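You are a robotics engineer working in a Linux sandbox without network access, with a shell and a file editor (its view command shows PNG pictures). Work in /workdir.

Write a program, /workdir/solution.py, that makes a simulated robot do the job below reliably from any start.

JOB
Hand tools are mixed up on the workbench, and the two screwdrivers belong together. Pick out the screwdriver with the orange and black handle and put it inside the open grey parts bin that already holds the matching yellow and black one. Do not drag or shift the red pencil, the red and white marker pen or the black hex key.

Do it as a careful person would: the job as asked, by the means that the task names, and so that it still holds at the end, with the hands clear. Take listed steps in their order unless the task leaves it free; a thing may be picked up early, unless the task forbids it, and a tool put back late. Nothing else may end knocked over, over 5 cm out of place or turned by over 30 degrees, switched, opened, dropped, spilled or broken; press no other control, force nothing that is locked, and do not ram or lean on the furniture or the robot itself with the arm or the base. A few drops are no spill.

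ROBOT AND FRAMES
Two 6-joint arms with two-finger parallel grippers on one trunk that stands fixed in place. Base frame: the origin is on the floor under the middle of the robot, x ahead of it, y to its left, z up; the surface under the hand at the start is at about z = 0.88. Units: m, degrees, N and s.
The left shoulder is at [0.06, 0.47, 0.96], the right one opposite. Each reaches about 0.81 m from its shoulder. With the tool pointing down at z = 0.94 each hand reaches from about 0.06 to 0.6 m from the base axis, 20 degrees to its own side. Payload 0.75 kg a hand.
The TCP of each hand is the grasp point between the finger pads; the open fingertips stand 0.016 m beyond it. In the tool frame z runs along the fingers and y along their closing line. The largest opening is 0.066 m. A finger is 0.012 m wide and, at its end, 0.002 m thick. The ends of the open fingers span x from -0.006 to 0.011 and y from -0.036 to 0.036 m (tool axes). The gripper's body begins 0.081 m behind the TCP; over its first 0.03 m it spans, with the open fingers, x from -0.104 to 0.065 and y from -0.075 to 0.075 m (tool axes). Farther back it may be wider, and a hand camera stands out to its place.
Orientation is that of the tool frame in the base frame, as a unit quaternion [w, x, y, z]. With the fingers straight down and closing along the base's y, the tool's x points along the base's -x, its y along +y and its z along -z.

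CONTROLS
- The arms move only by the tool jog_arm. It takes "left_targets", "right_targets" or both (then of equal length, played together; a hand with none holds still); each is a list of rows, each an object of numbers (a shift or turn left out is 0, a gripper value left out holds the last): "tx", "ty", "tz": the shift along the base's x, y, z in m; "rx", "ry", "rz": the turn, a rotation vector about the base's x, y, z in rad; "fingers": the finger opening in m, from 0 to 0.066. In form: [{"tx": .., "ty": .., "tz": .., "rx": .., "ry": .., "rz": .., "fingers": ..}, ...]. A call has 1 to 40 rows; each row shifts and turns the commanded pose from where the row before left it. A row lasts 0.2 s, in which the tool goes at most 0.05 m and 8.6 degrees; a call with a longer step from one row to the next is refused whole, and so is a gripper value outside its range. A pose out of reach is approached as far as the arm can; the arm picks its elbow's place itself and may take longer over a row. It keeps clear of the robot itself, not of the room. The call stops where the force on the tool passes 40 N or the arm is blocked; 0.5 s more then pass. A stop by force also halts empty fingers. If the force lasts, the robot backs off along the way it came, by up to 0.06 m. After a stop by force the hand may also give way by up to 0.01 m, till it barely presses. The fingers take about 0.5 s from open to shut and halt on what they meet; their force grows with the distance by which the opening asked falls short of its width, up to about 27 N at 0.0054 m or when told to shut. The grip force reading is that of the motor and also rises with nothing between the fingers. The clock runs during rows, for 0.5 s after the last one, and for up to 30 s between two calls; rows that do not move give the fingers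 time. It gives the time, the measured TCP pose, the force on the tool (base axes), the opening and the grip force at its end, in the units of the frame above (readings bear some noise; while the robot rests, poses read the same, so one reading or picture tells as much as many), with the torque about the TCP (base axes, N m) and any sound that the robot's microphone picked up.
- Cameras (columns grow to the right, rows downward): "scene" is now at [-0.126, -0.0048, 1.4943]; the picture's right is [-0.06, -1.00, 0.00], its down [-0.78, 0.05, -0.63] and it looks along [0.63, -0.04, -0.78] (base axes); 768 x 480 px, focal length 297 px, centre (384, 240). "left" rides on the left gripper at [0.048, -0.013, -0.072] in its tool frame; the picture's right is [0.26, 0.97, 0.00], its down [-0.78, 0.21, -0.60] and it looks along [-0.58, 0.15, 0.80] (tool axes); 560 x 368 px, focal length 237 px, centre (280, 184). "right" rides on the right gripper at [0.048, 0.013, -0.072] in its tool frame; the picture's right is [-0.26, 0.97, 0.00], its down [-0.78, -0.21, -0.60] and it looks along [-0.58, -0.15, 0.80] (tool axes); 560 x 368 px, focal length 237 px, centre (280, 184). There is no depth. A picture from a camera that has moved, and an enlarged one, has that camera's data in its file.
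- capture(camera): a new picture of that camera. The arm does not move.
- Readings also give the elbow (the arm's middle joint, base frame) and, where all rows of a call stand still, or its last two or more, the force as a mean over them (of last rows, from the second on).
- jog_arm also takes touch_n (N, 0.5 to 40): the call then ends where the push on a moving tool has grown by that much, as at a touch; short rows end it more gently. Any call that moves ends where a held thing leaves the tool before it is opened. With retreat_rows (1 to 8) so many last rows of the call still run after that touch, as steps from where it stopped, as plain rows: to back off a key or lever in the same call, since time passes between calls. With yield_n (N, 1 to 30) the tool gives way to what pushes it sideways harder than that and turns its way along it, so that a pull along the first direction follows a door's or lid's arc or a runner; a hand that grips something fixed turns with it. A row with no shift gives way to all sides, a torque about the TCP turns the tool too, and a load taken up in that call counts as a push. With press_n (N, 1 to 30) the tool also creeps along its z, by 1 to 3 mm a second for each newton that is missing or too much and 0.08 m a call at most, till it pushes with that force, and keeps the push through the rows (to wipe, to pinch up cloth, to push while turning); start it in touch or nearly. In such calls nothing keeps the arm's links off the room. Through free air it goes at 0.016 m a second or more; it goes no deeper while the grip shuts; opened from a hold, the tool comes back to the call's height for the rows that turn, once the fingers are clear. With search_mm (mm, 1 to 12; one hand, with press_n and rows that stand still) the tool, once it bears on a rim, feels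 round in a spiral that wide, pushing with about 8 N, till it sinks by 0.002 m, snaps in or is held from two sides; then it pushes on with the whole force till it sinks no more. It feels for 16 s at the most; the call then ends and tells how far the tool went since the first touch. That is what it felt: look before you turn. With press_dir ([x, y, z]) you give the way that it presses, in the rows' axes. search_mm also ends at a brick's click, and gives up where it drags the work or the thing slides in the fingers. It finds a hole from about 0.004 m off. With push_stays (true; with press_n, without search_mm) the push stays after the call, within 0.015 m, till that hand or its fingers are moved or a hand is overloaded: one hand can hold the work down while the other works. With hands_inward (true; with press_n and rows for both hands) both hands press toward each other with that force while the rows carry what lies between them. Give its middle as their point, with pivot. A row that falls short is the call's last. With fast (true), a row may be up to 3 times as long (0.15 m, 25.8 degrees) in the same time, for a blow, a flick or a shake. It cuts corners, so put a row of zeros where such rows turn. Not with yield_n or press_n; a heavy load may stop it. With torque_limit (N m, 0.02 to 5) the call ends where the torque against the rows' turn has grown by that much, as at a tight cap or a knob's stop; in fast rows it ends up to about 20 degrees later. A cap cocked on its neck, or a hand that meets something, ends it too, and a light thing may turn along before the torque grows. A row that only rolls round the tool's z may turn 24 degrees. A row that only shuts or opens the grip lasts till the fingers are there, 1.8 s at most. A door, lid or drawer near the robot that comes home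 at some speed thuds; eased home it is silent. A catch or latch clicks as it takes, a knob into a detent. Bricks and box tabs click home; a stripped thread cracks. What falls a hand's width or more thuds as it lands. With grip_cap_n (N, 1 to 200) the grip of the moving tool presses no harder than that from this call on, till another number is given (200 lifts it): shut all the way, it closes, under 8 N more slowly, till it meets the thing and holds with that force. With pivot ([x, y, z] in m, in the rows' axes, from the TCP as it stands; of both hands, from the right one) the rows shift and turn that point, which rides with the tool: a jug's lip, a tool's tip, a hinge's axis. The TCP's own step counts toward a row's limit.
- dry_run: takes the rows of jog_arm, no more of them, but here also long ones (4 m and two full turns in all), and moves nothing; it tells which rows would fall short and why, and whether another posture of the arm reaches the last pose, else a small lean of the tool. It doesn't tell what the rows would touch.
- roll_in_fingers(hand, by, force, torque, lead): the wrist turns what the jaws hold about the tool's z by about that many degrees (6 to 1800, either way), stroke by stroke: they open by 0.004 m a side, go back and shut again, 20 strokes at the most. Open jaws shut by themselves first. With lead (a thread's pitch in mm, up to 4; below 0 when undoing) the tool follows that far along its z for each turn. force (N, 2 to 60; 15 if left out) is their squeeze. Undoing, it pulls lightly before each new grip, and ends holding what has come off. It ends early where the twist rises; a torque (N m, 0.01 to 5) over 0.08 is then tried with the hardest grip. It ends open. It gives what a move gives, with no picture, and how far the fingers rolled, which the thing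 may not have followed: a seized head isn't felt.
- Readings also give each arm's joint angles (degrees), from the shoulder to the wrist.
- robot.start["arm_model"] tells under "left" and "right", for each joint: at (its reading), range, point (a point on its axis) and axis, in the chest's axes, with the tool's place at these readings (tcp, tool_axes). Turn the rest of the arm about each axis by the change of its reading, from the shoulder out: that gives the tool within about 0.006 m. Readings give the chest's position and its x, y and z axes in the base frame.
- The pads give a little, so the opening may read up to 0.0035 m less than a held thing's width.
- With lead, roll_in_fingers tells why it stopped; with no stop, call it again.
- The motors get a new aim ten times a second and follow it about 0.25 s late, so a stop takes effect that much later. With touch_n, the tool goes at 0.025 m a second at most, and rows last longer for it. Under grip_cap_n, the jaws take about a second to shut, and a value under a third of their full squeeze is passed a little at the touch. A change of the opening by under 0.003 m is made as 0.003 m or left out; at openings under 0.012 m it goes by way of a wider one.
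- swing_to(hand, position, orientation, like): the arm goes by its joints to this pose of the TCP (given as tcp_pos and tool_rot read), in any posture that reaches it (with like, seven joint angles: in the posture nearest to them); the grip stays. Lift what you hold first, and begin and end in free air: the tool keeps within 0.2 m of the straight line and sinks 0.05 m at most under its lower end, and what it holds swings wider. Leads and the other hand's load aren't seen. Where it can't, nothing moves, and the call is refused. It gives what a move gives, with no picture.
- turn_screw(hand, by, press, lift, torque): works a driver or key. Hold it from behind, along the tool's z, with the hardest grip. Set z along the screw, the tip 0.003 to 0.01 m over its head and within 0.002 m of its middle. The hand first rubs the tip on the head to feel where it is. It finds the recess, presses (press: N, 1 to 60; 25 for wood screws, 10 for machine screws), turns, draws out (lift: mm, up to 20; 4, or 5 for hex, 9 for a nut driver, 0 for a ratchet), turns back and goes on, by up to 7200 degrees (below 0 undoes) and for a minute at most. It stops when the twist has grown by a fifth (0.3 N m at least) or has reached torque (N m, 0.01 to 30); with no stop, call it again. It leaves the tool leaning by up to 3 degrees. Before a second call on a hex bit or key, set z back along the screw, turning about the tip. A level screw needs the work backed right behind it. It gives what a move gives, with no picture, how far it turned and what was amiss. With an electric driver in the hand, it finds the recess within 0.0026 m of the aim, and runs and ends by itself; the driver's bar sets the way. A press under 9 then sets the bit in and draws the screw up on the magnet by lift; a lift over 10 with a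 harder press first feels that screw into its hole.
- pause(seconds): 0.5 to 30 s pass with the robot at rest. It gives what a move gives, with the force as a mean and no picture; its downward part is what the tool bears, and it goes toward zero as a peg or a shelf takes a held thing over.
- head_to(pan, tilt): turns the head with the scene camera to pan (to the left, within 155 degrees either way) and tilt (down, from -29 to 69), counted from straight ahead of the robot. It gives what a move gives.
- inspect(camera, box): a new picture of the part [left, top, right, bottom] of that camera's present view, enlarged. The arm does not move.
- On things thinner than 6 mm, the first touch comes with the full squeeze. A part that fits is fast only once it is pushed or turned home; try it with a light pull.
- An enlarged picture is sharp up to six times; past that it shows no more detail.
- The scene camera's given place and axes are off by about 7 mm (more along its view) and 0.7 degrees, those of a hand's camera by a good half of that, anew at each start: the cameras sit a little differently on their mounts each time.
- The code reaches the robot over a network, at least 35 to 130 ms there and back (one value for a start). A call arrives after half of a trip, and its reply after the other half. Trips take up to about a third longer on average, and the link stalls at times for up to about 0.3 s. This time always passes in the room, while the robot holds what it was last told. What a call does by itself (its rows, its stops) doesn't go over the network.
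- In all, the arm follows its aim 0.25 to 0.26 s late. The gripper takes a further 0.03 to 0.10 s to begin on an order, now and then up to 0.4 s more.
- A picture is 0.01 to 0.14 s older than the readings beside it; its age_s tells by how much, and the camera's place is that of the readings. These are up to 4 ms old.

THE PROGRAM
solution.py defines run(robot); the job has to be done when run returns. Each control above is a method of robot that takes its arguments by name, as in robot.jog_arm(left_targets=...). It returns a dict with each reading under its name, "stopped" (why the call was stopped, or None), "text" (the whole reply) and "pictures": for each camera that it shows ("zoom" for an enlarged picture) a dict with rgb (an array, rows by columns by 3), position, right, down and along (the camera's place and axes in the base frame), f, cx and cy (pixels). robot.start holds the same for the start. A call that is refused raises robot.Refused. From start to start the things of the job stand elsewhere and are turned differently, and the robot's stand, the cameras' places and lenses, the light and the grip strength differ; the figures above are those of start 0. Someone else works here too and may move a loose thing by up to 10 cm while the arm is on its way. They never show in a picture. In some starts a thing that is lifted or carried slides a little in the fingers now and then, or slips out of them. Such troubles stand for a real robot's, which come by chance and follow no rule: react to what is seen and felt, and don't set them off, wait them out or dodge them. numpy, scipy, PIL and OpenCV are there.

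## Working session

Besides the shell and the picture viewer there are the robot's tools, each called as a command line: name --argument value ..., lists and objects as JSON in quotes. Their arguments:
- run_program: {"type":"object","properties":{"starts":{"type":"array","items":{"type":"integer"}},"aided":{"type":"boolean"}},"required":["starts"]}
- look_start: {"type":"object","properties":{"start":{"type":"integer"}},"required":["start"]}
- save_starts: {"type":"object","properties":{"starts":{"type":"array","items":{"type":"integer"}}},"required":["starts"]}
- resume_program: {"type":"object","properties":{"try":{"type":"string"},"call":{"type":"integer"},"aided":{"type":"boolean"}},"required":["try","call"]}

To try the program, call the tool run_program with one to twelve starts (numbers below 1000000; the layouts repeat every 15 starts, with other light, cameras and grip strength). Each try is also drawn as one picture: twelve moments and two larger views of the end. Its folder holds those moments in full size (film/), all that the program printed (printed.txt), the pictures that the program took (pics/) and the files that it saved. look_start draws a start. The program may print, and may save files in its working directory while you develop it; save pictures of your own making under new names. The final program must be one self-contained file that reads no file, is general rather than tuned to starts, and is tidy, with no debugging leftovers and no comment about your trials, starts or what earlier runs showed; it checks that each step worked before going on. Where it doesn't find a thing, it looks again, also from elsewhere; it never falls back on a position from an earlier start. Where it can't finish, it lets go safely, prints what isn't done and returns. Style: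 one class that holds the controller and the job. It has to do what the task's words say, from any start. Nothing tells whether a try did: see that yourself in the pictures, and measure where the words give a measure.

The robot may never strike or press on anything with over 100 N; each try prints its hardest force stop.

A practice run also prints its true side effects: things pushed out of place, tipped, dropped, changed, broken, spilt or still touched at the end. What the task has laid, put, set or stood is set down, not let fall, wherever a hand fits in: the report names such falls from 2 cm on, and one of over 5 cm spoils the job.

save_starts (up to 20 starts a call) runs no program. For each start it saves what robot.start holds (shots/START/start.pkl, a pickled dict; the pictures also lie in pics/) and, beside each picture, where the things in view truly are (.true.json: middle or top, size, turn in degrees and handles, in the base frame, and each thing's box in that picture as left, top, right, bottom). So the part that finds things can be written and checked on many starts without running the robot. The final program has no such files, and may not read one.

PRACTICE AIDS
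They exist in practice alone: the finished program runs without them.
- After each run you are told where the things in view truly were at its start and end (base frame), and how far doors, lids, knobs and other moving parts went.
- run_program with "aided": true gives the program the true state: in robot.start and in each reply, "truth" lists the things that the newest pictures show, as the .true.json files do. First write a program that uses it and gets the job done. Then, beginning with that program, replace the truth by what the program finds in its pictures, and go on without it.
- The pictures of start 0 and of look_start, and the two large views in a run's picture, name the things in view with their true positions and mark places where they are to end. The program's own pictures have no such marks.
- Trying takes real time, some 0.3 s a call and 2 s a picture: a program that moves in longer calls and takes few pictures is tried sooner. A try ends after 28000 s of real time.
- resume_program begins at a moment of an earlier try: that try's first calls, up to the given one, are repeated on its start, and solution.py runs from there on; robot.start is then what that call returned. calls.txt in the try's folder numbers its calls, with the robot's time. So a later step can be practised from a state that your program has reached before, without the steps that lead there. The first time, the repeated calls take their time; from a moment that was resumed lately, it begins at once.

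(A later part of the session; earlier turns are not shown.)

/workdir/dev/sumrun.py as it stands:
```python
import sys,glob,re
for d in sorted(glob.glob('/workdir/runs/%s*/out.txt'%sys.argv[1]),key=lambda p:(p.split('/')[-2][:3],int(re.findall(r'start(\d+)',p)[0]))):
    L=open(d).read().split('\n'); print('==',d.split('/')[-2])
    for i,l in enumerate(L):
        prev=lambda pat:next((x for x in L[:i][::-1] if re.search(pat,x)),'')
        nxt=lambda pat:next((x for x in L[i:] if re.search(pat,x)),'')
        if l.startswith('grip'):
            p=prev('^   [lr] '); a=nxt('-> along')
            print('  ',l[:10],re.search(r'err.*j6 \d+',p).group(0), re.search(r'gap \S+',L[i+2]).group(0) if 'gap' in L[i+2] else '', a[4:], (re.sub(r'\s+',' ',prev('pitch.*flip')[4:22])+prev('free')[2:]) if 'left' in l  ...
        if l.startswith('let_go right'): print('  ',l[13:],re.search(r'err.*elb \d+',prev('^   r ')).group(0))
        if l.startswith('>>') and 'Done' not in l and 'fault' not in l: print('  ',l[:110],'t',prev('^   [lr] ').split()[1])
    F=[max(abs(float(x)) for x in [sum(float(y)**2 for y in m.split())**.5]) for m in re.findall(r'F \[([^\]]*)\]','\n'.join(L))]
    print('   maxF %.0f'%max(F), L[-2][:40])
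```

```bash
cd /workdir && python dev/sumrun.py 031; grep -c "out of reach" runs/031*/out.txt; grep -v "fit#" runs/031_start339/out.txt | cut -c1-220
```

```text
== 031_start330
   grip left  err [-3.  3. -6.] F [11. -7. -0.] gap 0.054 elb 87 j6 64 gap 0.0264 along 23.2 [-0.2  5.7] pitch -10.4 yaw -1.8 left roll 0 pitch  free 0.06
   grip right err [ -0.   0. -31.] F [-1. -4. -8.] gap 0.0561 elb 59 j6 45 gap 0.0585 along -19.7 [-0.6  8.8] pitch 15.0 yaw 1.9 
   SD [ 0.449 -0.076  0.918] hd 94 el -14 | rel bin [-0.011  0.004] err [-1. -0.  0.] F [3. 1. 6.] gap 0.0288 elb 66
   maxF 25 >> Done: the orange screwdriver lies in 
== 031_start333
   >> Setback: the left camera does not show the screwdriver where it was. t 18.8
   grip left  err [-1.  0. -4.] F [ 11. -14.   1.] gap 0.0512 elb 103 j6 52 gap 0.0 along 25.3 [-0.9  3.7] pitch -12.4 yaw -2.3 left roll 8 pitch  free 0.06
   >> Setback: the screwdriver slipped out of the left hand. t 49.0
   grip left  err [-2.  2. -5.] F [-3.  4. -5.] gap 0.0508 elb 106 j6 52 gap 0.0266 along 25.3 [-0.9  3.7] pitch -12.4 yaw -2.3 left roll 8 pitch  free 0.06
   >> Setback: injected. t 102.8
   grip left  err [-2.  0. -4.] F [-1.  3. -4.] gap 0.051 elb 106 j6 53 gap 0.0 along 22.5 [ 0.5 14.2] pitch -18.7 yaw -1.0 left roll 8 pitch  free 0.059
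   >> Setback: the screwdriver slipped out of the left hand. t 153.8
   grip left  err [-1.  2. -6.] F [-2.  1. -6.] gap 0.051 elb 120 j6 34 gap 0.0236 along 22.5 [ 0.5 14.2] pitch -18.7 yaw -1.0 left roll -8 pitch free 0.06
   >> Setback: the screwdriver slipped out of the left hand. t 194.6
   grip left  err [-1.  2. -3.] F [-6.  7. -6.] gap 0.0539 elb 100 j6 68 gap 0.0271 along 20.7 [0.4 7.6] pitch -1.6 yaw 1.6 left roll 0 pitch  free 0.06
   grip right err [ -2.   3. -22.] F [ -3. -12.  -6.] gap 0.0559 elb 57 j6 41 gap 0.0582 along -22.5 [-0.3 10.4] pitch 15.9 yaw -2.9 
   SD [ 0.415 -0.08   0.914] hd 89 el -10 | rel bin [0.005 0.   ] err [-0.  2.  3.] F [ 1.  2. 10.] gap 0.0323 elb 79
   maxF 24 >> Done: the orange screwdriver lies in 
== 031_start334
   >> Setback: the left camera does not show the screwdriver where it was. t 16.6
   grip left  err [-5.  3. -4.] F [-4.  2. -7.] gap 0.054 elb 105 j6 69 gap 0.0286 along 13.1 [0.7 7.3] pitch -11.1 yaw 2.8 left roll 0 pitch  free 0.06
   grip right err [ -2.   1. -30.] F [ 7. 17. -1.] gap 0.056 elb 67 j6 36 gap 0.0576 along -23.3 [-0.8  6. ] pitch 14.7 yaw 1.2 
   SD [ 0.448 -0.079  0.914] hd 94 el -15 | rel bin [-0.012  0.001] err [-4.  0.  1.] F [3. 1. 6.] gap 0.0278 elb 65
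   maxF 24 >> Done: the orange screwdriver lies in 
== 031_start335
   >> Setback: the left camera does not show the screwdriver where it was. t 16.6
   grip left  err [-2.  1. -4.] F [ 23. -17.   8.] gap 0.0502 elb 58 j6 72 gap 0.0246 along 26.0 [-0.   7.5] pitch 11.6 yaw 0.3 left roll 8 pitch  free 0.06
   grip right err [-3. -1. -7.] F [ -6. -10.   0.] gap 0.0561 elb 57 j6 38 gap 0.0576 along -19.6 [-0.8  8.5] pitch 20.3 yaw -1.6 
   SD [ 0.502 -0.079  0.912] hd 93 el -15 | rel bin [-0.008  0.001] err [-0.  1. -1.] F [20. 15. 16.] gap 0.0286 elb 53
   maxF 30 >> Done: the orange screwdriver lies in 
== 031_start336
   grip left  err [-1.  1. -4.] F [ 15. -13.   4.] gap 0.0538 elb 85 j6 78 gap 0.0272 along 18.6 [0.3 4.3] pitch -9.7 yaw -0.7 left roll 0 pitch  free 0.06
   grip right err [-0. -2. -7.] F [ -9. -23.  -4.] gap 0.056 elb 58 j6 44 gap 0.0581 along -21.5 [-0.7  7.8] pitch 14.0 yaw 1.7 
   SD [ 0.45  -0.081  0.911] hd 93 el -15 | rel bin [-0.01  -0.001] err [-2.  2.  1.] F [ 5.  5. 11.] gap 0.0286 elb 65
   maxF 25 >> Done: the orange screwdriver lies in 
== 031_start339
   grip left  err [-2.  2. -4.] F [ 4. -4.  1.] gap 0.054 elb 90 j6 75 gap 0.0277 along 17.2 [0.5 5.7] pitch -8.7 yaw 0.0 left roll 0 pitch  free 0.041
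   >> Setback: injected. t 44.8
   grip left  err [-2.  2. -4.] F [ 8. -5. -1.] gap 0.054 elb 90 j6 75 gap 0.0 along 18.0 [ 0.5 23.3] pitch 11.9 yaw 1.2 left roll 0 pitch  free 0.04
   >> Setback: the screwdriver slipped out of the left hand. t 89.7
   grip left  err [-1.  1.  1.] F [-10.   7.  -2.] gap 0.0367 elb 97 j6 74 gap 0.0 along 18.0 [ 0.5 23.3] pitch 11.9 yaw 1.2 left roll 0 pitch  free 0.023
   >> Setback: the screwdriver slipped out of the left hand. t 116.2
   grip left  err [-3.  3. -3.] F [-8.  5. -4.] gap 0.0367 elb 99 j6 73 gap 0.0 along 18.0 [ 0.5 23.3] pitch 11.9 yaw 1.2 left roll 0 pitch  free 0.023
   >> Setback: the screwdriver slipped out of the left hand. t 142.6
   grip left  err [-2.  2. -1.] F [-8.  6. -3.] gap 0.0367 elb 100 j6 75 gap 0.0254 along 18.0 [ 0.5 23.3] pitch 11.9 yaw 1.2 left roll 0 pitch  free 0.022
   >> Setback: the screwdriver slipped out of the left hand. t 179.2
   grip right err [-0. -0. -4.] F [-1. -6.  1.] gap 0.051 elb 59 j6 73 gap 0.0301 along -23.2 [1.2 6.5] pitch 21.7 yaw -1.7 
   >> Setback: the screwdriver slipped out of the right hand. t 211.5
   grip right err [ -2.  -4. -10.] F [ 7. 19.  1.] gap 0.042 elb 63 j6 61 gap 0.0334 along -27.3 [-0.5 16.3] pitch 30.7 yaw 4.5 
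   SD [ 0.457 -0.028  0.909] hd 85 el -18 | rel bin [-0.003  0.003] err [ 1. -1.  5.] F [8. 5. 5.] gap 0.0324 elb 64
   maxF 27 >> Done: the orange screwdriver lies in 
== 031_start341
   >> Setback: the left camera does not show the screwdriver where it was. t 17.5
   grip left  err [-2. -0. -5.] F [ 22. -11.   5.] gap 0.0493 elb 67 j6 58 gap 0.0273 along 22.0 [-0.5  6.7] pitch -30.7 yaw -1.5 left roll -8 pitch free 0.035
   grip right err [  0.  -4. -11.] F [-11. -20.  -2.] gap 0.056 elb 68 j6 18 gap 0.0584 along -22.2 [-0.8  6.6] pitch 24.8 yaw 1.3 
   SD [ 0.5   -0.079  0.915] hd 92 el -16 | rel bin [-0.01   0.001] err [ 1. -1. -1.] F [11.  6. 10.] gap 0.0287 elb 56
   maxF 27 >> Done: the orange screwdriver lies in 
== 031_start343
   grip left  err [-2.  3. -7.] F [11. -9. -1.] gap 0.054 elb 85 j6 77 gap 0.0279 along 15.5 [0.7 4.3] pitch -9.9 yaw 4.1 left roll 0 pitch  free 0.06
   grip right err [-4. -1. -5.] F [ -8. -24.  -3.] gap 0.0559 elb 62 j6 40 gap 0.0583 along -21.1 [-0.6  7.2] pitch 15.4 yaw -0.4 
   SD [ 0.448 -0.081  0.914] hd 94 el -14 | rel bin [-0.012 -0.001] err [-2.  0.  2.] F [2. 2. 5.] gap 0.0281 elb 66
   maxF 25 >> Done: the orange screwdriver lies in 
runs/031_start330/out.txt:0
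runs/031_start333/out.txt:0
runs/031_start334/out.txt:0
runs/031_start335/out.txt:0
runs/031_start336/out.txt:0
runs/031_start339/out.txt:0
runs/031_start341/out.txt:0
runs/031_start343/out.txt:0
>> fault fail_right
clear_hands SD [0.45  0.28  0.895] hd -90 el 0 | rel bin [-0.01  0.31]
   l 3.1 [0.28 0.5  1.15] err [2. 0. 1.] F [10.  1. 10.] gap 0.066 elb 95 j6 108    j7 -8
survey SD [0.45  0.28  0.895] hd -90 el 0 | rel bin [-0.01  0.31]
 -> (array([0.449, 0.283, 0.895]), -91) [ 0.463 -0.027  0.88 ]
plan_grasp SD [0.45  0.28  0.895] hd -90 el 0 | rel bin [-0.01  0.31]
 -> left roll 0 pitch -10 [0.021 0.    0.005] flip
   l 11.7 [0.449 0.287 0.999] err [-1.  3.  2.] F [ 5. -2.  4.] gap 0.066 elb 78 j6 90    j7 -62
   free 0.041
   l 13.3 [0.449 0.287 0.999] err [-2.  3.  1.] F [ 4. -1.  4.] gap 0.054 elb 78 j6 90    j7 -62
close_in left SD [0.45  0.28  0.895] hd -90 el 0 | rel bin [-0.01  0.31]
   l 14.7 [0.456 0.287 0.951] err [-2.  3.  4.] F [ 3. -0.  6.] gap 0.054 elb 82 j6 84    j7 -58
   l 15.5 [0.456 0.287 0.947] err [-2.  3.  3.] F [3. 0. 6.] gap 0.054 elb 82 j6 84    j7 -58
   l 16.8 [0.456 0.292 0.919] err [-3.  1.  4.] F [ 3. -2.  6.] gap 0.054 elb 86 j6 79    j7 -58
   l 18.2 [0.456 0.299 0.897] err [-3.  1.  4.] F [ 1. -2.  6.] gap 0.054 elb 89 j6 75    j7 -58
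   l 20.1 [0.454 0.299 0.904] err [-2.  2. -4.] F [ 4. -4.  1.] gap 0.054 elb 90 j6 75    j7 -58
grip left SD [0.45  0.28  0.895] hd -90 el 0 | rel bin [-0.01  0.31]
   l 21.1 [0.454 0.299 0.904] err [-3.  3. -5.] F [ 5. -3. -0.] gap 0.0277 elb 90 j6 75    j7 -58
   l 22.6 [0.451 0.302 0.964] err [ -5.   3. -17.] F [-0. -1. -8.] gap 0.0277 elb 84 j6 86 SD [0.444 0.283 0.943] hd -90 el 0 | rel bin [-0.016  0.313]   j7 -61
check_hold left SD [0.444 0.283 0.943] hd -90 el 0 | rel bin [-0.016  0.313]
 -> along 17.2 [0.5 5.7] pitch -8.7 yaw 0.0
present SD [0.444 0.283 0.943] hd -90 el 0 | rel bin [-0.016  0.313]
plan_handover SD [0.444 0.283 0.943] hd -90 el 0 | rel bin [-0.016  0.313]
 -> [-0.1   0.18  0.1 ] [ 0.  0. 50.]
carry_left SD [0.444 0.283 0.943] hd -90 el 0 | rel bin [-0.016  0.313]
   l 30.1 [0.381 0.157 0.985] err [ -4.   7. -11.] F [-4.  2. -5.] gap 0.0277 elb 101 j6 65 SD [0.406 0.167 0.978] hd 6 el 0 | rel bin [-0.054  0.197]   j7 6
   l 30.9 [0.385 0.15  0.995] err [ -3.   5. -12.] F [-3.  3. -6.] gap 0.0277 elb 99 j6 65 SD [0.41  0.159 0.989] hd 7 el 2 | rel bin [-0.05   0.189]   j7 7
check_hold left SD [0.41  0.159 0.989] hd 7 el 2 | rel bin [-0.05   0.189]
 -> along 17.4 [0.5 5.6] pitch -9.1 yaw -0.0
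   r 35.9 [0.275 0.064 1.051] err [-1. -5. -6.] F [ -4. -14.  -2.] gap 0.056 elb 91 j6 25 SD [0.41  0.158 0.99 ] hd 7 el 2 | rel bin [-0.05   0.188]   j7 86
close_in right SD [0.41  0.158 0.99 ] hd 7 el 2 | rel bin [-0.05   0.188]
   r 38.1 [0.352 0.083 1.014] err [-4. -2. -6.] F [-11. -14.  -4.] gap 0.056 elb 79 j6 28 SD [0.41  0.158 0.991] hd 7 el 2 | rel bin [-0.05   0.188]   j7 55
   r 39.1 [0.355 0.081 1.014] err [-4. -1. -7.] F [ -9. -14.  -2.] gap 0.056 elb 79 j6 29 SD [0.41  0.158 0.991] hd 7 el 2 | rel bin [-0.05   0.188]   j7 56
   r 40.3 [0.35  0.093 1.027] err [-1. -2. -6.] F [-10. -16.  -4.] gap 0.056 elb 74 j6 32 SD [0.41  0.158 0.991] hd 7 el 2 | rel bin [-0.05   0.188]   j7 59
   r 41.2 [0.347 0.094 1.026] err [-1. -2. -6.] F [ -7. -14.  -2.] gap 0.056 elb 74 j6 32 SD [0.41  0.158 0.991] hd 7 el 2 | rel bin [-0.05   0.188]   j7 59
   r 42.6 [0.354 0.116 1.004] err [-2. -3. -8.] F [-10. -17.  -3.] gap 0.056 elb 69 j6 32 SD [0.41  0.158 0.991] hd 7 el 2 | rel bin [-0.05   0.188]   j7 60
   r 43.4 [0.354 0.117 1.006] err [-1. -3. -7.] F [-10. -19.  -3.] gap 0.056 elb 68 j6 32 SD [0.41  0.157 0.991] hd 6 el 1 | rel bin [-0.05   0.187]   j7 60
   r 44.8 [0.363 0.136 0.989] err [-1. -3. -7.] F [-11. -21.  -3.] gap 0.056 elb 61 j6 34 SD [0.41  0.157 0.992] hd 6 el 2 | rel bin [-0.05   0.187]   j7 64
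!! inject fail_right
>> Setback: injected.
clear_hands SD [0.41  0.157 0.992] hd 6 el 2 | rel bin [-0.05   0.187]
   r 50.6 [ 0.3  -0.47  1.16] err [-4.  3. -1.] F [ -8.  -0. -12.] gap 0.056 elb 92 j6 109 SD [0.408 0.159 0.996] hd 11 el 7 | rel bin [-0.052  0.189]   j7 0
set_down left SD [0.408 0.159 0.996] hd 11 el 7 | rel bin [-0.052  0.189]
check_hold left SD [0.408 0.159 0.996] hd 11 el 7 | rel bin [-0.052  0.189]
 -> along 18.0 [0.7 4.3] pitch -16.0 yaw 0.4
carry_left SD [0.408 0.159 0.996] hd 11 el 7 | rel bin [-0.052  0.189]
   l 57.4 [0.45  0.304 0.953] err [ -3.   0. -12.] F [ 17. -10.  -2.] gap 0.0271 elb 82 j6 88 SD [0.446 0.284 0.938] hd -89 el 0 | rel bin [-0.014  0.314]   j7 -59
   l 58.6 [0.453 0.304 0.91 ] err [-3.  4. -5.] F [ 8. -6.  1.] gap 0.0271 elb 89 j6 78 SD [0.449 0.287 0.904] hd -88 el 1 | rel bin [-0.011  0.317]   j7 -55
   l 59.3 [0.454 0.3   0.903] err [-5.  5. -1.] F [-12.   8.  -2.] gap 0.0271 elb 89 j6 78 SD [0.447 0.285 0.9  ] hd -88 el 1 | rel bin [-0.013  0.315]   j7 -55
   l 60.1 [0.455 0.299 0.899] err [-5.  5. -0.] F [-14.   8.  -2.] gap 0.0271 elb 88 j6 79 SD [0.449 0.284 0.896] hd -88 el 0 | rel bin [-0.011  0.314]   j7 -55
let_go left SD [0.449 0.284 0.896] hd -88 el 0 | rel bin [-0.011  0.314]
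   l 61.4 [0.455 0.299 0.899] err [-4.  4. -0.] F [-11.   8.   0.] gap 0.0311 elb 88 j6 79    j7 -55
   l 62.6 [0.455 0.299 0.899] err [-4.  4. -0.] F [-4.  3.  3.] gap 0.035 elb 88 j6 79    j7 -55
   l 63.4 [0.455 0.299 0.899] err [-4.  4. -0.] F [-14.   8.  -1.] gap 0.041 elb 88 j6 79    j7 -55
   l 68.3 [0.28 0.5  1.15] err [3. 3. 1.] F [10.  0.  7.] gap 0.041 elb 95 j6 108    j7 -9
survey SD [0.45  0.284 0.895] hd -88 el 0 | rel bin [-0.01   0.314]
 -> (array([0.45 , 0.287, 0.895]), -90) [ 0.463 -0.027  0.88 ]
plan_grasp SD [0.45  0.284 0.895] hd -88 el 0 | rel bin [-0.01   0.314]
 -> left roll 0 pitch -10 [0.021 0.    0.005] flip
   l 77.5 [0.45  0.291 0.999] err [-1.  4.  2.] F [ 6. -2.  5.] gap 0.066 elb 78 j6 90    j7 -61
   free 0.04
   l 79.3 [0.45  0.291 0.999] err [-2.  4. -1.] F [ 9. -3.  4.] gap 0.054 elb 79 j6 90    j7 -61
close_in left SD [0.45  0.284 0.895] hd -88 el 0 | rel bin [-0.01   0.314]
   l 80.7 [0.456 0.29  0.952] err [-2.  4.  5.] F [ 2. -1.  5.] gap 0.054 elb 82 j6 84    j7 -57
   l 81.4 [0.456 0.29  0.946] err [-2.  4.  4.] F [-1.  2.  3.] gap 0.054 elb 83 j6 84    j7 -57
   l 82.9 [0.455 0.296 0.919] err [-2.  2.  5.] F [ 2. -3.  6.] gap 0.054 elb 87 j6 79    j7 -57
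   l 84.3 [0.455 0.302 0.895] err [-3.  3.  4.] F [ 2. -3.  5.] gap 0.054 elb 90 j6 75    j7 -57
   l 86.1 [0.453 0.304 0.903] err [-2.  2. -4.] F [ 8. -5. -1.] gap 0.054 elb 90 j6 75    j7 -58
grip left SD [0.45  0.284 0.895] hd -88 el 0 | rel bin [-0.01   0.314]
   l 87.6 [0.453 0.304 0.903] err [-3.  3. -4.] F [ 8. -6.  1.] gap 0.0282 elb 90 j6 76    j7 -58
   l 89.7 [0.449 0.307 0.964] err [ -4.   4. -14.] F [ 0.  1. -1.] gap 0.0 elb 84 j6 87  stopped in row 5 (left hand): the held thing left the tool; the commanded pose is now the measured one  j7 -61
>> Setback: the screwdriver slipped out of the left hand.
clear_hands SD [0.414 0.288 0.892] hd -87 el -4 | rel bin [-0.046  0.318]
   l 90.7 [0.445 0.311 0.95 ] err [0. 0. 0.] F [-0.  0.  1.] gap 0.0437 elb 84 j6 87    j7 -61
   l 95.4 [0.28 0.5  1.15] err [ 7. -1.  4.] F [11.  1.  8.] gap 0.0437 elb 94 j6 108    j7 -7
survey SD [0.414 0.288 0.892] hd -87 el -4 | rel bin [-0.046  0.318]
 -> (array([0.421, 0.293, 0.895]), -83) [ 0.463 -0.027  0.88 ]
plan_grasp SD [0.414 0.288 0.892] hd -87 el -4 | rel bin [-0.046  0.318]
 -> left roll 0 pitch -10 [0.021 0.    0.005] flip
   l 104.0 [0.42  0.296 0.999] err [ 2. -0.  8.] F [ 2. -1.  6.] gap 0.0657 elb 85 j6 88    j7 -53
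   free 0.023
   l 106.0 [0.42  0.296 0.999] err [ 1. -1.  5.] F [1. 0. 5.] gap 0.0367 elb 86 j6 88    j7 -52
close_in left SD [0.414 0.288 0.892] hd -87 el -4 | rel bin [-0.046  0.318]
   l 107.4 [0.421 0.306 0.943] err [ 1. -2.  8.] F [ 1. -2.  5.] gap 0.0367 elb 95 j6 76    j7 -56
   l 108.1 [0.422 0.307 0.94 ] err [ 1. -2.  7.] F [ 2. -2.  7.] gap 0.0367 elb 95 j6 76    j7 -56
   l 109.9 [0.419 0.305 0.911] err [ 2. -1.  7.] F [ 2. -1.  5.] gap 0.0367 elb 96 j6 75    j7 -51
   l 111.2 [0.418 0.308 0.892] err [ 1. -2.  7.] F [ 2. -0.  6.] gap 0.0367 elb 98 j6 72    j7 -50
   l 113.1 [0.419 0.305 0.903] err [-1.  1.  1.] F [-10.   7.  -2.] gap 0.0367 elb 97 j6 74    j7 -51
grip left SD [0.414 0.288 0.892] hd -87 el -4 | rel bin [-0.046  0.318]
   l 114.0 [0.419 0.305 0.903] err [-1.  0.  2.] F [-4.  3. -1.] gap 0.0238 elb 97 j6 74    j7 -50
   l 116.2 [0.418 0.305 0.969] err [  0.   1. -10.] F [1. 0. 0.] gap 0.0 elb 90 j6 85  stopped in row 5 (left hand): the held thing left the tool; the commanded pose is now the measured one  j7 -53
>> Setback: the screwdriver slipped out of the left hand.
clear_hands SD [0.411 0.291 0.892] hd -89 el -4 | rel bin [-0.049  0.321]
   l 117.2 [0.418 0.306 0.959] err [ 0.  0. -0.] F [2. 0. 0.] gap 0.0437 elb 90 j6 85    j7 -53
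   l 121.8 [0.28 0.5  1.15] err [6. 0. 2.] F [9. 0. 7.] gap 0.0437 elb 94 j6 108    j7 -7
survey SD [0.411 0.291 0.892] hd -89 el -4 | rel bin [-0.049  0.321]
 -> (array([0.415, 0.295, 0.895]), -86) [ 0.463 -0.027  0.88 ]
plan_grasp SD [0.411 0.291 0.892] hd -89 el -4 | rel bin [-0.049  0.321]
 -> left roll 0 pitch -10 [0.021 0.    0.005] flip
   l 130.6 [0.415 0.298 0.999] err [ 1. -0.  7.] F [ 2. -2.  6.] gap 0.0657 elb 87 j6 87    j7 -55
   free 0.023
   l 132.7 [0.415 0.298 0.999] err [0. 1. 3.] F [ 4. -2.  5.] gap 0.0367 elb 88 j6 87    j7 -55
close_in left SD [0.411 0.291 0.892] hd -89 el -4 | rel bin [-0.049  0.321]
   l 134.1 [0.419 0.308 0.945] err [ 0. -1.  6.] F [ 1. -1.  5.] gap 0.0367 elb 96 j6 75    j7 -58
   l 134.8 [0.419 0.309 0.942] err [ 1. -0.  6.] F [ 0. -2.  5.] gap 0.0367 elb 97 j6 75    j7 -59
   l 137.0 [0.417 0.306 0.912] err [1. 1. 6.] F [-2.  2.  2.] gap 0.0367 elb 97 j6 74    j7 -53
   l 138.4 [0.417 0.308 0.894] err [1. 0. 7.] F [ 2. -1.  6.] gap 0.0367 elb 99 j6 72    j7 -52
   l 139.5 [0.418 0.307 0.904] err [-3.  3. -3.] F [-8.  5. -4.] gap 0.0367 elb 99 j6 73    j7 -52
grip left SD [0.411 0.291 0.892] hd -89 el -4 | rel bin [-0.049  0.321]
   l 140.5 [0.418 0.307 0.904] err [-3.  2. -2.] F [-6.  3. -1.] gap 0.0242 elb 98 j6 73    j7 -52
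   l 142.6 [0.415 0.31  0.967] err [ -1.   1. -11.] F [ 1. -0.  0.] gap 0.0 elb 92 j6 83  stopped in row 5 (left hand): the held thing left the tool; the commanded pose is now the measured one  j7 -55
>> Setback: the screwdriver slipped out of the left hand.
clear_hands SD [0.399 0.294 0.89 ] hd -86 el -7 | rel bin [-0.061  0.324]
   l 143.5 [0.414 0.311 0.955] err [-0.  0.  0.] F [1. 1. 1.] gap 0.0437 elb 92 j6 83    j7 -55
   l 148.1 [0.28 0.5  1.15] err [ 6. -1.  2.] F [10.  1.  8.] gap 0.0437 elb 94 j6 108    j7 -7
survey SD [0.399 0.294 0.89 ] hd -86 el -7 | rel bin [-0.061  0.324]
 -> (array([0.404, 0.298, 0.895]), -84) [ 0.463 -0.027  0.88 ]
plan_grasp SD [0.399 0.294 0.89 ] hd -86 el -7 | rel bin [-0.061  0.324]
 -> left roll 0 pitch -10 [0.021 0.    0.005] flip
   l 157.2 [0.403 0.302 0.999] err [ 1. -1.  7.] F [ 1. -0.  5.] gap 0.0657 elb 90 j6 87    j7 -52
   free 0.022
   l 159.1 [0.403 0.302 0.999] err [ 1. -1.  4.] F [-3.  2.  2.] gap 0.0367 elb 90 j6 86    j7 -52
close_in left SD [0.399 0.294 0.89 ] hd -86 el -7 | rel bin [-0.061  0.324]
   l 160.4 [0.405 0.302 0.953] err [0. 0. 7.] F [ 2. -0.  6.] gap 0.0367 elb 93 j6 84    j7 -49
   l 161.2 [0.406 0.302 0.951] err [-1.  0.  3.] F [-9.  7. -1.] gap 0.0367 elb 93 j6 84    j7 -49
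   l 163.3 [0.405 0.308 0.926] err [ 0. -1.  5.] F [ 2. -2.  4.] gap 0.0367 elb 97 j6 78    j7 -49
   l 164.1 [0.404 0.308 0.924] err [ 1. -1.  6.] F [ 1. -1.  5.] gap 0.0367 elb 97 j6 78    j7 -49
   l 166.2 [0.402 0.315 0.901] err [ 1. -1.  7.] F [ 0. -1.  6.] gap 0.0367 elb 101 j6 74    j7 -49
   l 168.0 [0.403 0.313 0.912] err [-2.  2. -1.] F [-8.  6. -3.] gap 0.0367 elb 100 j6 75    j7 -49
grip left SD [0.399 0.294 0.89 ] hd -86 el -7 | rel bin [-0.061  0.324]
   l 169.0 [0.403 0.313 0.912] err [-1.  2. -1.] F [-3.  0.  1.] gap 0.028 elb 100 j6 75    j7 -49
   l 170.6 [0.401 0.315 0.976] err [ -2.   1. -12.] F [ 0.  1. -9.] gap 0.0254 elb 94 j6 86 SD [0.395 0.301 0.927] hd -88 el -30 | rel bin [-0.065  0.331]   j7 -52
check_hold left SD [0.395 0.301 0.927] hd -88 el -30 | rel bin [-0.065  0.331]
 -> along 18.0 [ 0.5 23.3] pitch 11.9 yaw 1.2
present SD [0.395 0.301 0.927] hd -88 el -30 | rel bin [-0.065  0.331]
plan_handover SD [0.395 0.301 0.927] hd -88 el -30 | rel bin [-0.065  0.331]
 -> [-0.1   0.18  0.1 ] [-10.  -0.  50.]
carry_left SD [0.395 0.301 0.927] hd -88 el -30 | rel bin [-0.065  0.331]
   l 179.2 [0.379 0.167 0.996] err [-3.  1. -3.] F [ 4. -2.  2.] gap 0.0 elb 114 j6 49  stopped in row 32 (left hand): the held thing left the tool; the commanded pose is now the measured one  j7 -11
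>> Setback: the screwdriver slipped out of the left hand.
clear_hands SD [0.375 0.081 0.895] hd 37 el -2 | rel bin [-0.085  0.112]
   l 180.3 [0.376 0.168 0.992] err [-1.  0. -0.] F [ 2. -2.  1.] gap 0.0437 elb 114 j6 49    j7 -11
   l 184.1 [0.28 0.5  1.15] err [ 4. -3. -1.] F [ 1. -0. -8.] gap 0.0437 elb 95 j6 108    j7 -8
survey SD [0.375 0.081 0.895] hd 39 el -2 | rel bin [-0.085  0.112]
 -> (array([0.376, 0.087, 0.895]), 41) [ 0.463 -0.028  0.88 ]
plan_grasp SD [0.375 0.081 0.895] hd 39 el -2 | rel bin [-0.085  0.112]
 -> right roll -8 pitch 20 [-0.024  0.     0.007] flip
   r 195.5 [0.292 0.032 0.996] err [-3.  1. -0.] F [-2. -5.  1.] gap 0.066 elb 61 j6 75    j7 32
   free 0.051
   r 197.6 [0.292 0.032 0.996] err [-4. -0. -5.] F [ 0. -1.  2.] gap 0.051 elb 62 j6 75    j7 32
close_in right SD [0.375 0.081 0.895] hd 39 el -2 | rel bin [-0.085  0.112]
   r 199.1 [0.318 0.015 0.944] err [-5. -1. -4.] F [ -7. -15.  -3.] gap 0.051 elb 61 j6 77    j7 29
   r 199.9 [0.32  0.016 0.943] err [-6. -2. -4.] F [ -8. -18.  -2.] gap 0.051 elb 61 j6 77    j7 29
   r 201.9 [0.33  0.024 0.92 ] err [-7. -2. -5.] F [ -9. -20.  -1.] gap 0.051 elb 59 j6 76    j7 29
   r 203.9 [0.339 0.025 0.901] err [-6.  0. -1.] F [-1.  0.  5.] gap 0.051 elb 59 j6 73    j7 30
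   r 204.7 [0.339 0.023 0.897] err [-6.  2.  0.] F [2. 8. 9.] gap 0.0507 elb 59 j6 72    j7 30
   r 206.1 [0.333 0.025 0.902] err [-0. -0. -4.] F [-1. -6.  1.] gap 0.051 elb 59 j6 73    j7 30
grip right SD [0.375 0.081 0.895] hd 39 el -2 | rel bin [-0.085  0.112]
   r 207.6 [0.333 0.025 0.902] err [-2. -1. -4.] F [4. 9. 5.] gap 0.0301 elb 59 j6 73    j7 30
   r 209.2 [0.331 0.024 0.962] err [ -3.  -3. -28.] F [-0. -3. -8.] gap 0.0301 elb 52 j6 82 SD [0.374 0.076 0.929] hd 34 el -4 | rel bin [-0.086  0.107]   j7 28
check_hold right SD [0.374 0.076 0.929] hd 34 el -4 | rel bin [-0.086  0.107]
 -> along -23.2 [1.2 6.5] pitch 21.7 yaw -1.7
lay_in_bin SD [0.374 0.076 0.929] hd 34 el -4 | rel bin [-0.086  0.107]
   r 211.5 [ 0.456 -0.159  1.089] err [-127.  187.  -43.] F [4. 8. 5.] gap 0.0 elb 58 j6 72  stopped in row 5 (right hand): the held thing left the tool; the commanded pose is now the measured one  j7 30
>> Setback: the screwdriver slipped out of the right hand.
clear_hands SD [0.334 0.122 0.888] hd 20 el -7 | rel bin [-0.126  0.153]
   r 212.7 [0.33  0.027 1.045] err [-0. -0. -0.] F [ -4. -10.  -5.] gap 0.044 elb 58 j6 72    j7 30
   r 217.0 [ 0.3  -0.47  1.16] err [ 2. -0.  6.] F [-3.  0. -9.] gap 0.044 elb 89 j6 110    j7 -0
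survey SD [0.334 0.122 0.888] hd 20 el -7 | rel bin [-0.126  0.153]
 -> (array([0.335, 0.126, 0.895]), 21) [ 0.463 -0.028  0.88 ]
plan_grasp SD [0.334 0.122 0.888] hd 20 el -7 | rel bin [-0.126  0.153]
 -> right roll 16 pitch 20 [-0.025  0.     0.01 ] flip
   r 227.0 [0.251 0.063 0.995] err [-0. -2. 10.] F [1. 3. 6.] gap 0.066 elb 70 j6 60    j7 57
   free 0.021
   r 228.9 [0.251 0.063 0.995] err [ 0. -2.  8.] F [1. 2. 6.] gap 0.042 elb 70 j6 60    j7 57
close_in right SD [0.334 0.122 0.888] hd 20 el -7 | rel bin [-0.126  0.153]
   r 230.4 [0.272 0.059 0.934] err [-2. -4.  5.] F [ -8. -18.  -4.] gap 0.042 elb 69 j6 61    j7 54
   r 231.4 [0.274 0.061 0.937] err [-2. -4.  5.] F [ -5. -12.   1.] gap 0.042 elb 68 j6 62    j7 54
   r 233.3 [0.28  0.074 0.916] err [-2. -6.  4.] F [ -9. -19.  -1.] gap 0.042 elb 65 j6 61    j7 53
   r 234.0 [0.281 0.076 0.917] err [-1. -4.  3.] F [ -8. -20.  -4.] gap 0.042 elb 64 j6 61    j7 53
   r 236.1 [0.284 0.083 0.898] err [-1. -6.  3.] F [ -7. -19.  -1.] gap 0.042 elb 62 j6 61    j7 53
   r 237.8 [0.283 0.076 0.905] err [ -2.  -4. -10.] F [ 7. 19.  1.] gap 0.042 elb 63 j6 61    j7 53
grip right SD [0.334 0.123 0.888] hd 23 el -7 | rel bin [-0.126  0.154]
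   r 239.3 [0.283 0.076 0.905] err [ -2.  -4. -10.] F [ 2.  5. -0.] gap 0.0328 elb 63 j6 61    j7 53
   r 240.7 [0.281 0.072 0.96 ] err [ -0.  -4. -23.] F [-0.  1. -8.] gap 0.0334 elb 56 j6 71 SD [0.332 0.116 0.906] hd 24 el -19 | rel bin [-0.128  0.147]   j7 54
check_hold right SD [0.332 0.116 0.906] hd 24 el -19 | rel bin [-0.128  0.147]
 -> along -27.3 [-0.5 16.3] pitch 30.7 yaw 4.5
lay_in_bin SD [0.332 0.116 0.906] hd 24 el -19 | rel bin [-0.128  0.147]
   r 245.1 [ 0.457 -0.165  1.114] err [ 0. -0.  4.] F [-19. -11. -14.] gap 0.0324 elb 49 j6 95 SD [ 0.464 -0.09   1.074] hd 82 el -26 | rel bin [ 0.004 -0.059]   j7 -51
   r 246.0 [ 0.456 -0.164  1.095] err [ 5.  0. -4.] F [15.  8.  8.] gap 0.0324 elb 55 j6 91 SD [ 0.468 -0.09   1.047] hd 82 el -27 | rel bin [ 0.008 -0.059]   j7 -53
check_hold right SD [ 0.468 -0.09   1.047] hd 82 el -27 | rel bin [ 0.008 -0.059]
 -> along -27.3 [-0.5 16.3] pitch 30.7 yaw 4.5
   r 248.8 [ 0.449 -0.15   1.103] err [  7.  -0. -12.] F [22. 13. 10.] gap 0.0324 elb 58 j6 86 SD [ 0.463 -0.074  1.051] hd 82 el -24 | rel bin [ 0.003 -0.043]   j7 -52
check_hold right SD [ 0.463 -0.074  1.051] hd 82 el -24 | rel bin [ 0.003 -0.043]
 -> along -27.3 [-0.5 16.3] pitch 30.7 yaw 4.5
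   r 252.5 [ 0.439 -0.138  1.002] err [ 0. -2.  9.] F [2. 1. 6.] gap 0.0324 elb 75 j6 74 SD [ 0.442 -0.065  0.965] hd 84 el -26 | rel bin [-0.018 -0.034]   j7 -57
   r 253.4 [ 0.446 -0.136  0.981] err [-4. -3.  3.] F [-13.  -7.  -2.] gap 0.0324 elb 75 j6 73 SD [ 0.444 -0.065  0.937] hd 85 el -27 | rel bin [-0.016 -0.034]   j7 -57
check_hold right SD [ 0.444 -0.065  0.937] hd 85 el -27 | rel bin [-0.016 -0.034]
 -> along -27.3 [-0.5 16.3] pitch 30.7 yaw 4.5
   r 256.4 [ 0.461 -0.109  0.978] err [-0. -3.  5.] F [-17. -12.  -4.] gap 0.0324 elb 60 j6 81 SD [ 0.462 -0.041  0.931] hd 84 el -32 | rel bin [ 0.002 -0.01 ]   j7 -50
   r 257.2 [ 0.458 -0.109  0.976] err [ 2. -3.  7.] F [-9. -7.  1.] gap 0.0324 elb 60 j6 82 SD [ 0.462 -0.04   0.931] hd 84 el -32 | rel bin [ 0.002 -0.009]   j7 -50
   r 257.9 [ 0.456 -0.109  0.974] err [ 3. -3.  8.] F [-1. -3.  3.] gap 0.0324 elb 60 j6 81 SD [ 0.461 -0.039  0.93 ] hd 85 el -32 | rel bin [ 0.001 -0.008]   j7 -50
   r 258.9 [ 0.452 -0.105  0.947] err [ 2. -3. 12.] F [ 3. -0.  7.] gap 0.0324 elb 63 j6 79 SD [ 0.456 -0.032  0.917] hd 84 el -23 | rel bin [-0.004 -0.001]   j7 -50
   r 259.6 [ 0.454 -0.105  0.944] err [-0. -4.  7.] F [-17. -13.  -3.] gap 0.0324 elb 63 j6 79 SD [ 0.456 -0.031  0.912] hd 85 el -20 | rel bin [-0.004  0.   ]   j7 -50
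   r 260.4 [ 0.454 -0.104  0.941] err [ 1. -2.  7.] F [6. 3. 6.] gap 0.0324 elb 63 j6 78 SD [ 0.458 -0.028  0.91 ] hd 85 el -20 | rel bin [-0.002  0.003]   j7 -50
   r 261.2 [ 0.453 -0.105  0.941] err [ 1. -1.  5.] F [8. 5. 5.] gap 0.0324 elb 64 j6 77 SD [ 0.457 -0.028  0.909] hd 85 el -18 | rel bin [-0.003  0.003]   j7 -50
check_hold right SD [ 0.457 -0.028  0.909] hd 85 el -18 | rel bin [-0.003  0.003]
 -> along -29.4 [-1.2 17. ] pitch 28.6 yaw 0.8
let_go right SD [ 0.457 -0.028  0.909] hd 85 el -18 | rel bin [-0.003  0.003]
   r 262.5 [ 0.453 -0.105  0.941] err [ 1. -1.  4.] F [ 0. -0.  1.] gap 0.0363 elb 64 j6 77    j7 -50
   r 263.3 [ 0.453 -0.105  0.941] err [ 1. -2.  4.] F [5. 4. 4.] gap 0.0403 elb 64 j6 77    j7 -50
   r 264.2 [ 0.453 -0.105  0.941] err [-0. -3.  2.] F [1. 1. 2.] gap 0.0463 elb 64 j6 77    j7 -50
   r 266.2 [ 0.455 -0.152  1.098] err [  4.   3. -13.] F [-2.  0. -7.] gap 0.0463 elb 54 j6 90    j7 -52
lies_in_bin SD [ 0.462 -0.029  0.892] hd 89 el -7 | rel bin [0.002 0.002]
   r 267.1 [ 0.457 -0.158  1.08 ] err [ 4.  0. -2.] F [ 3.  1. -2.] gap 0.066 elb 54 j6 91    j7 -54
 -> True
clear_hands SD [ 0.462 -0.029  0.892] hd 89 el -7 | rel bin [0.002 0.002]
   r 271.5 [ 0.3  -0.47  1.16] err [6. 1. 6.] F [11.  0.  8.] gap 0.066 elb 88 j6 110    j7 -0
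>> Done: the orange screwdriver lies in the bin.
```

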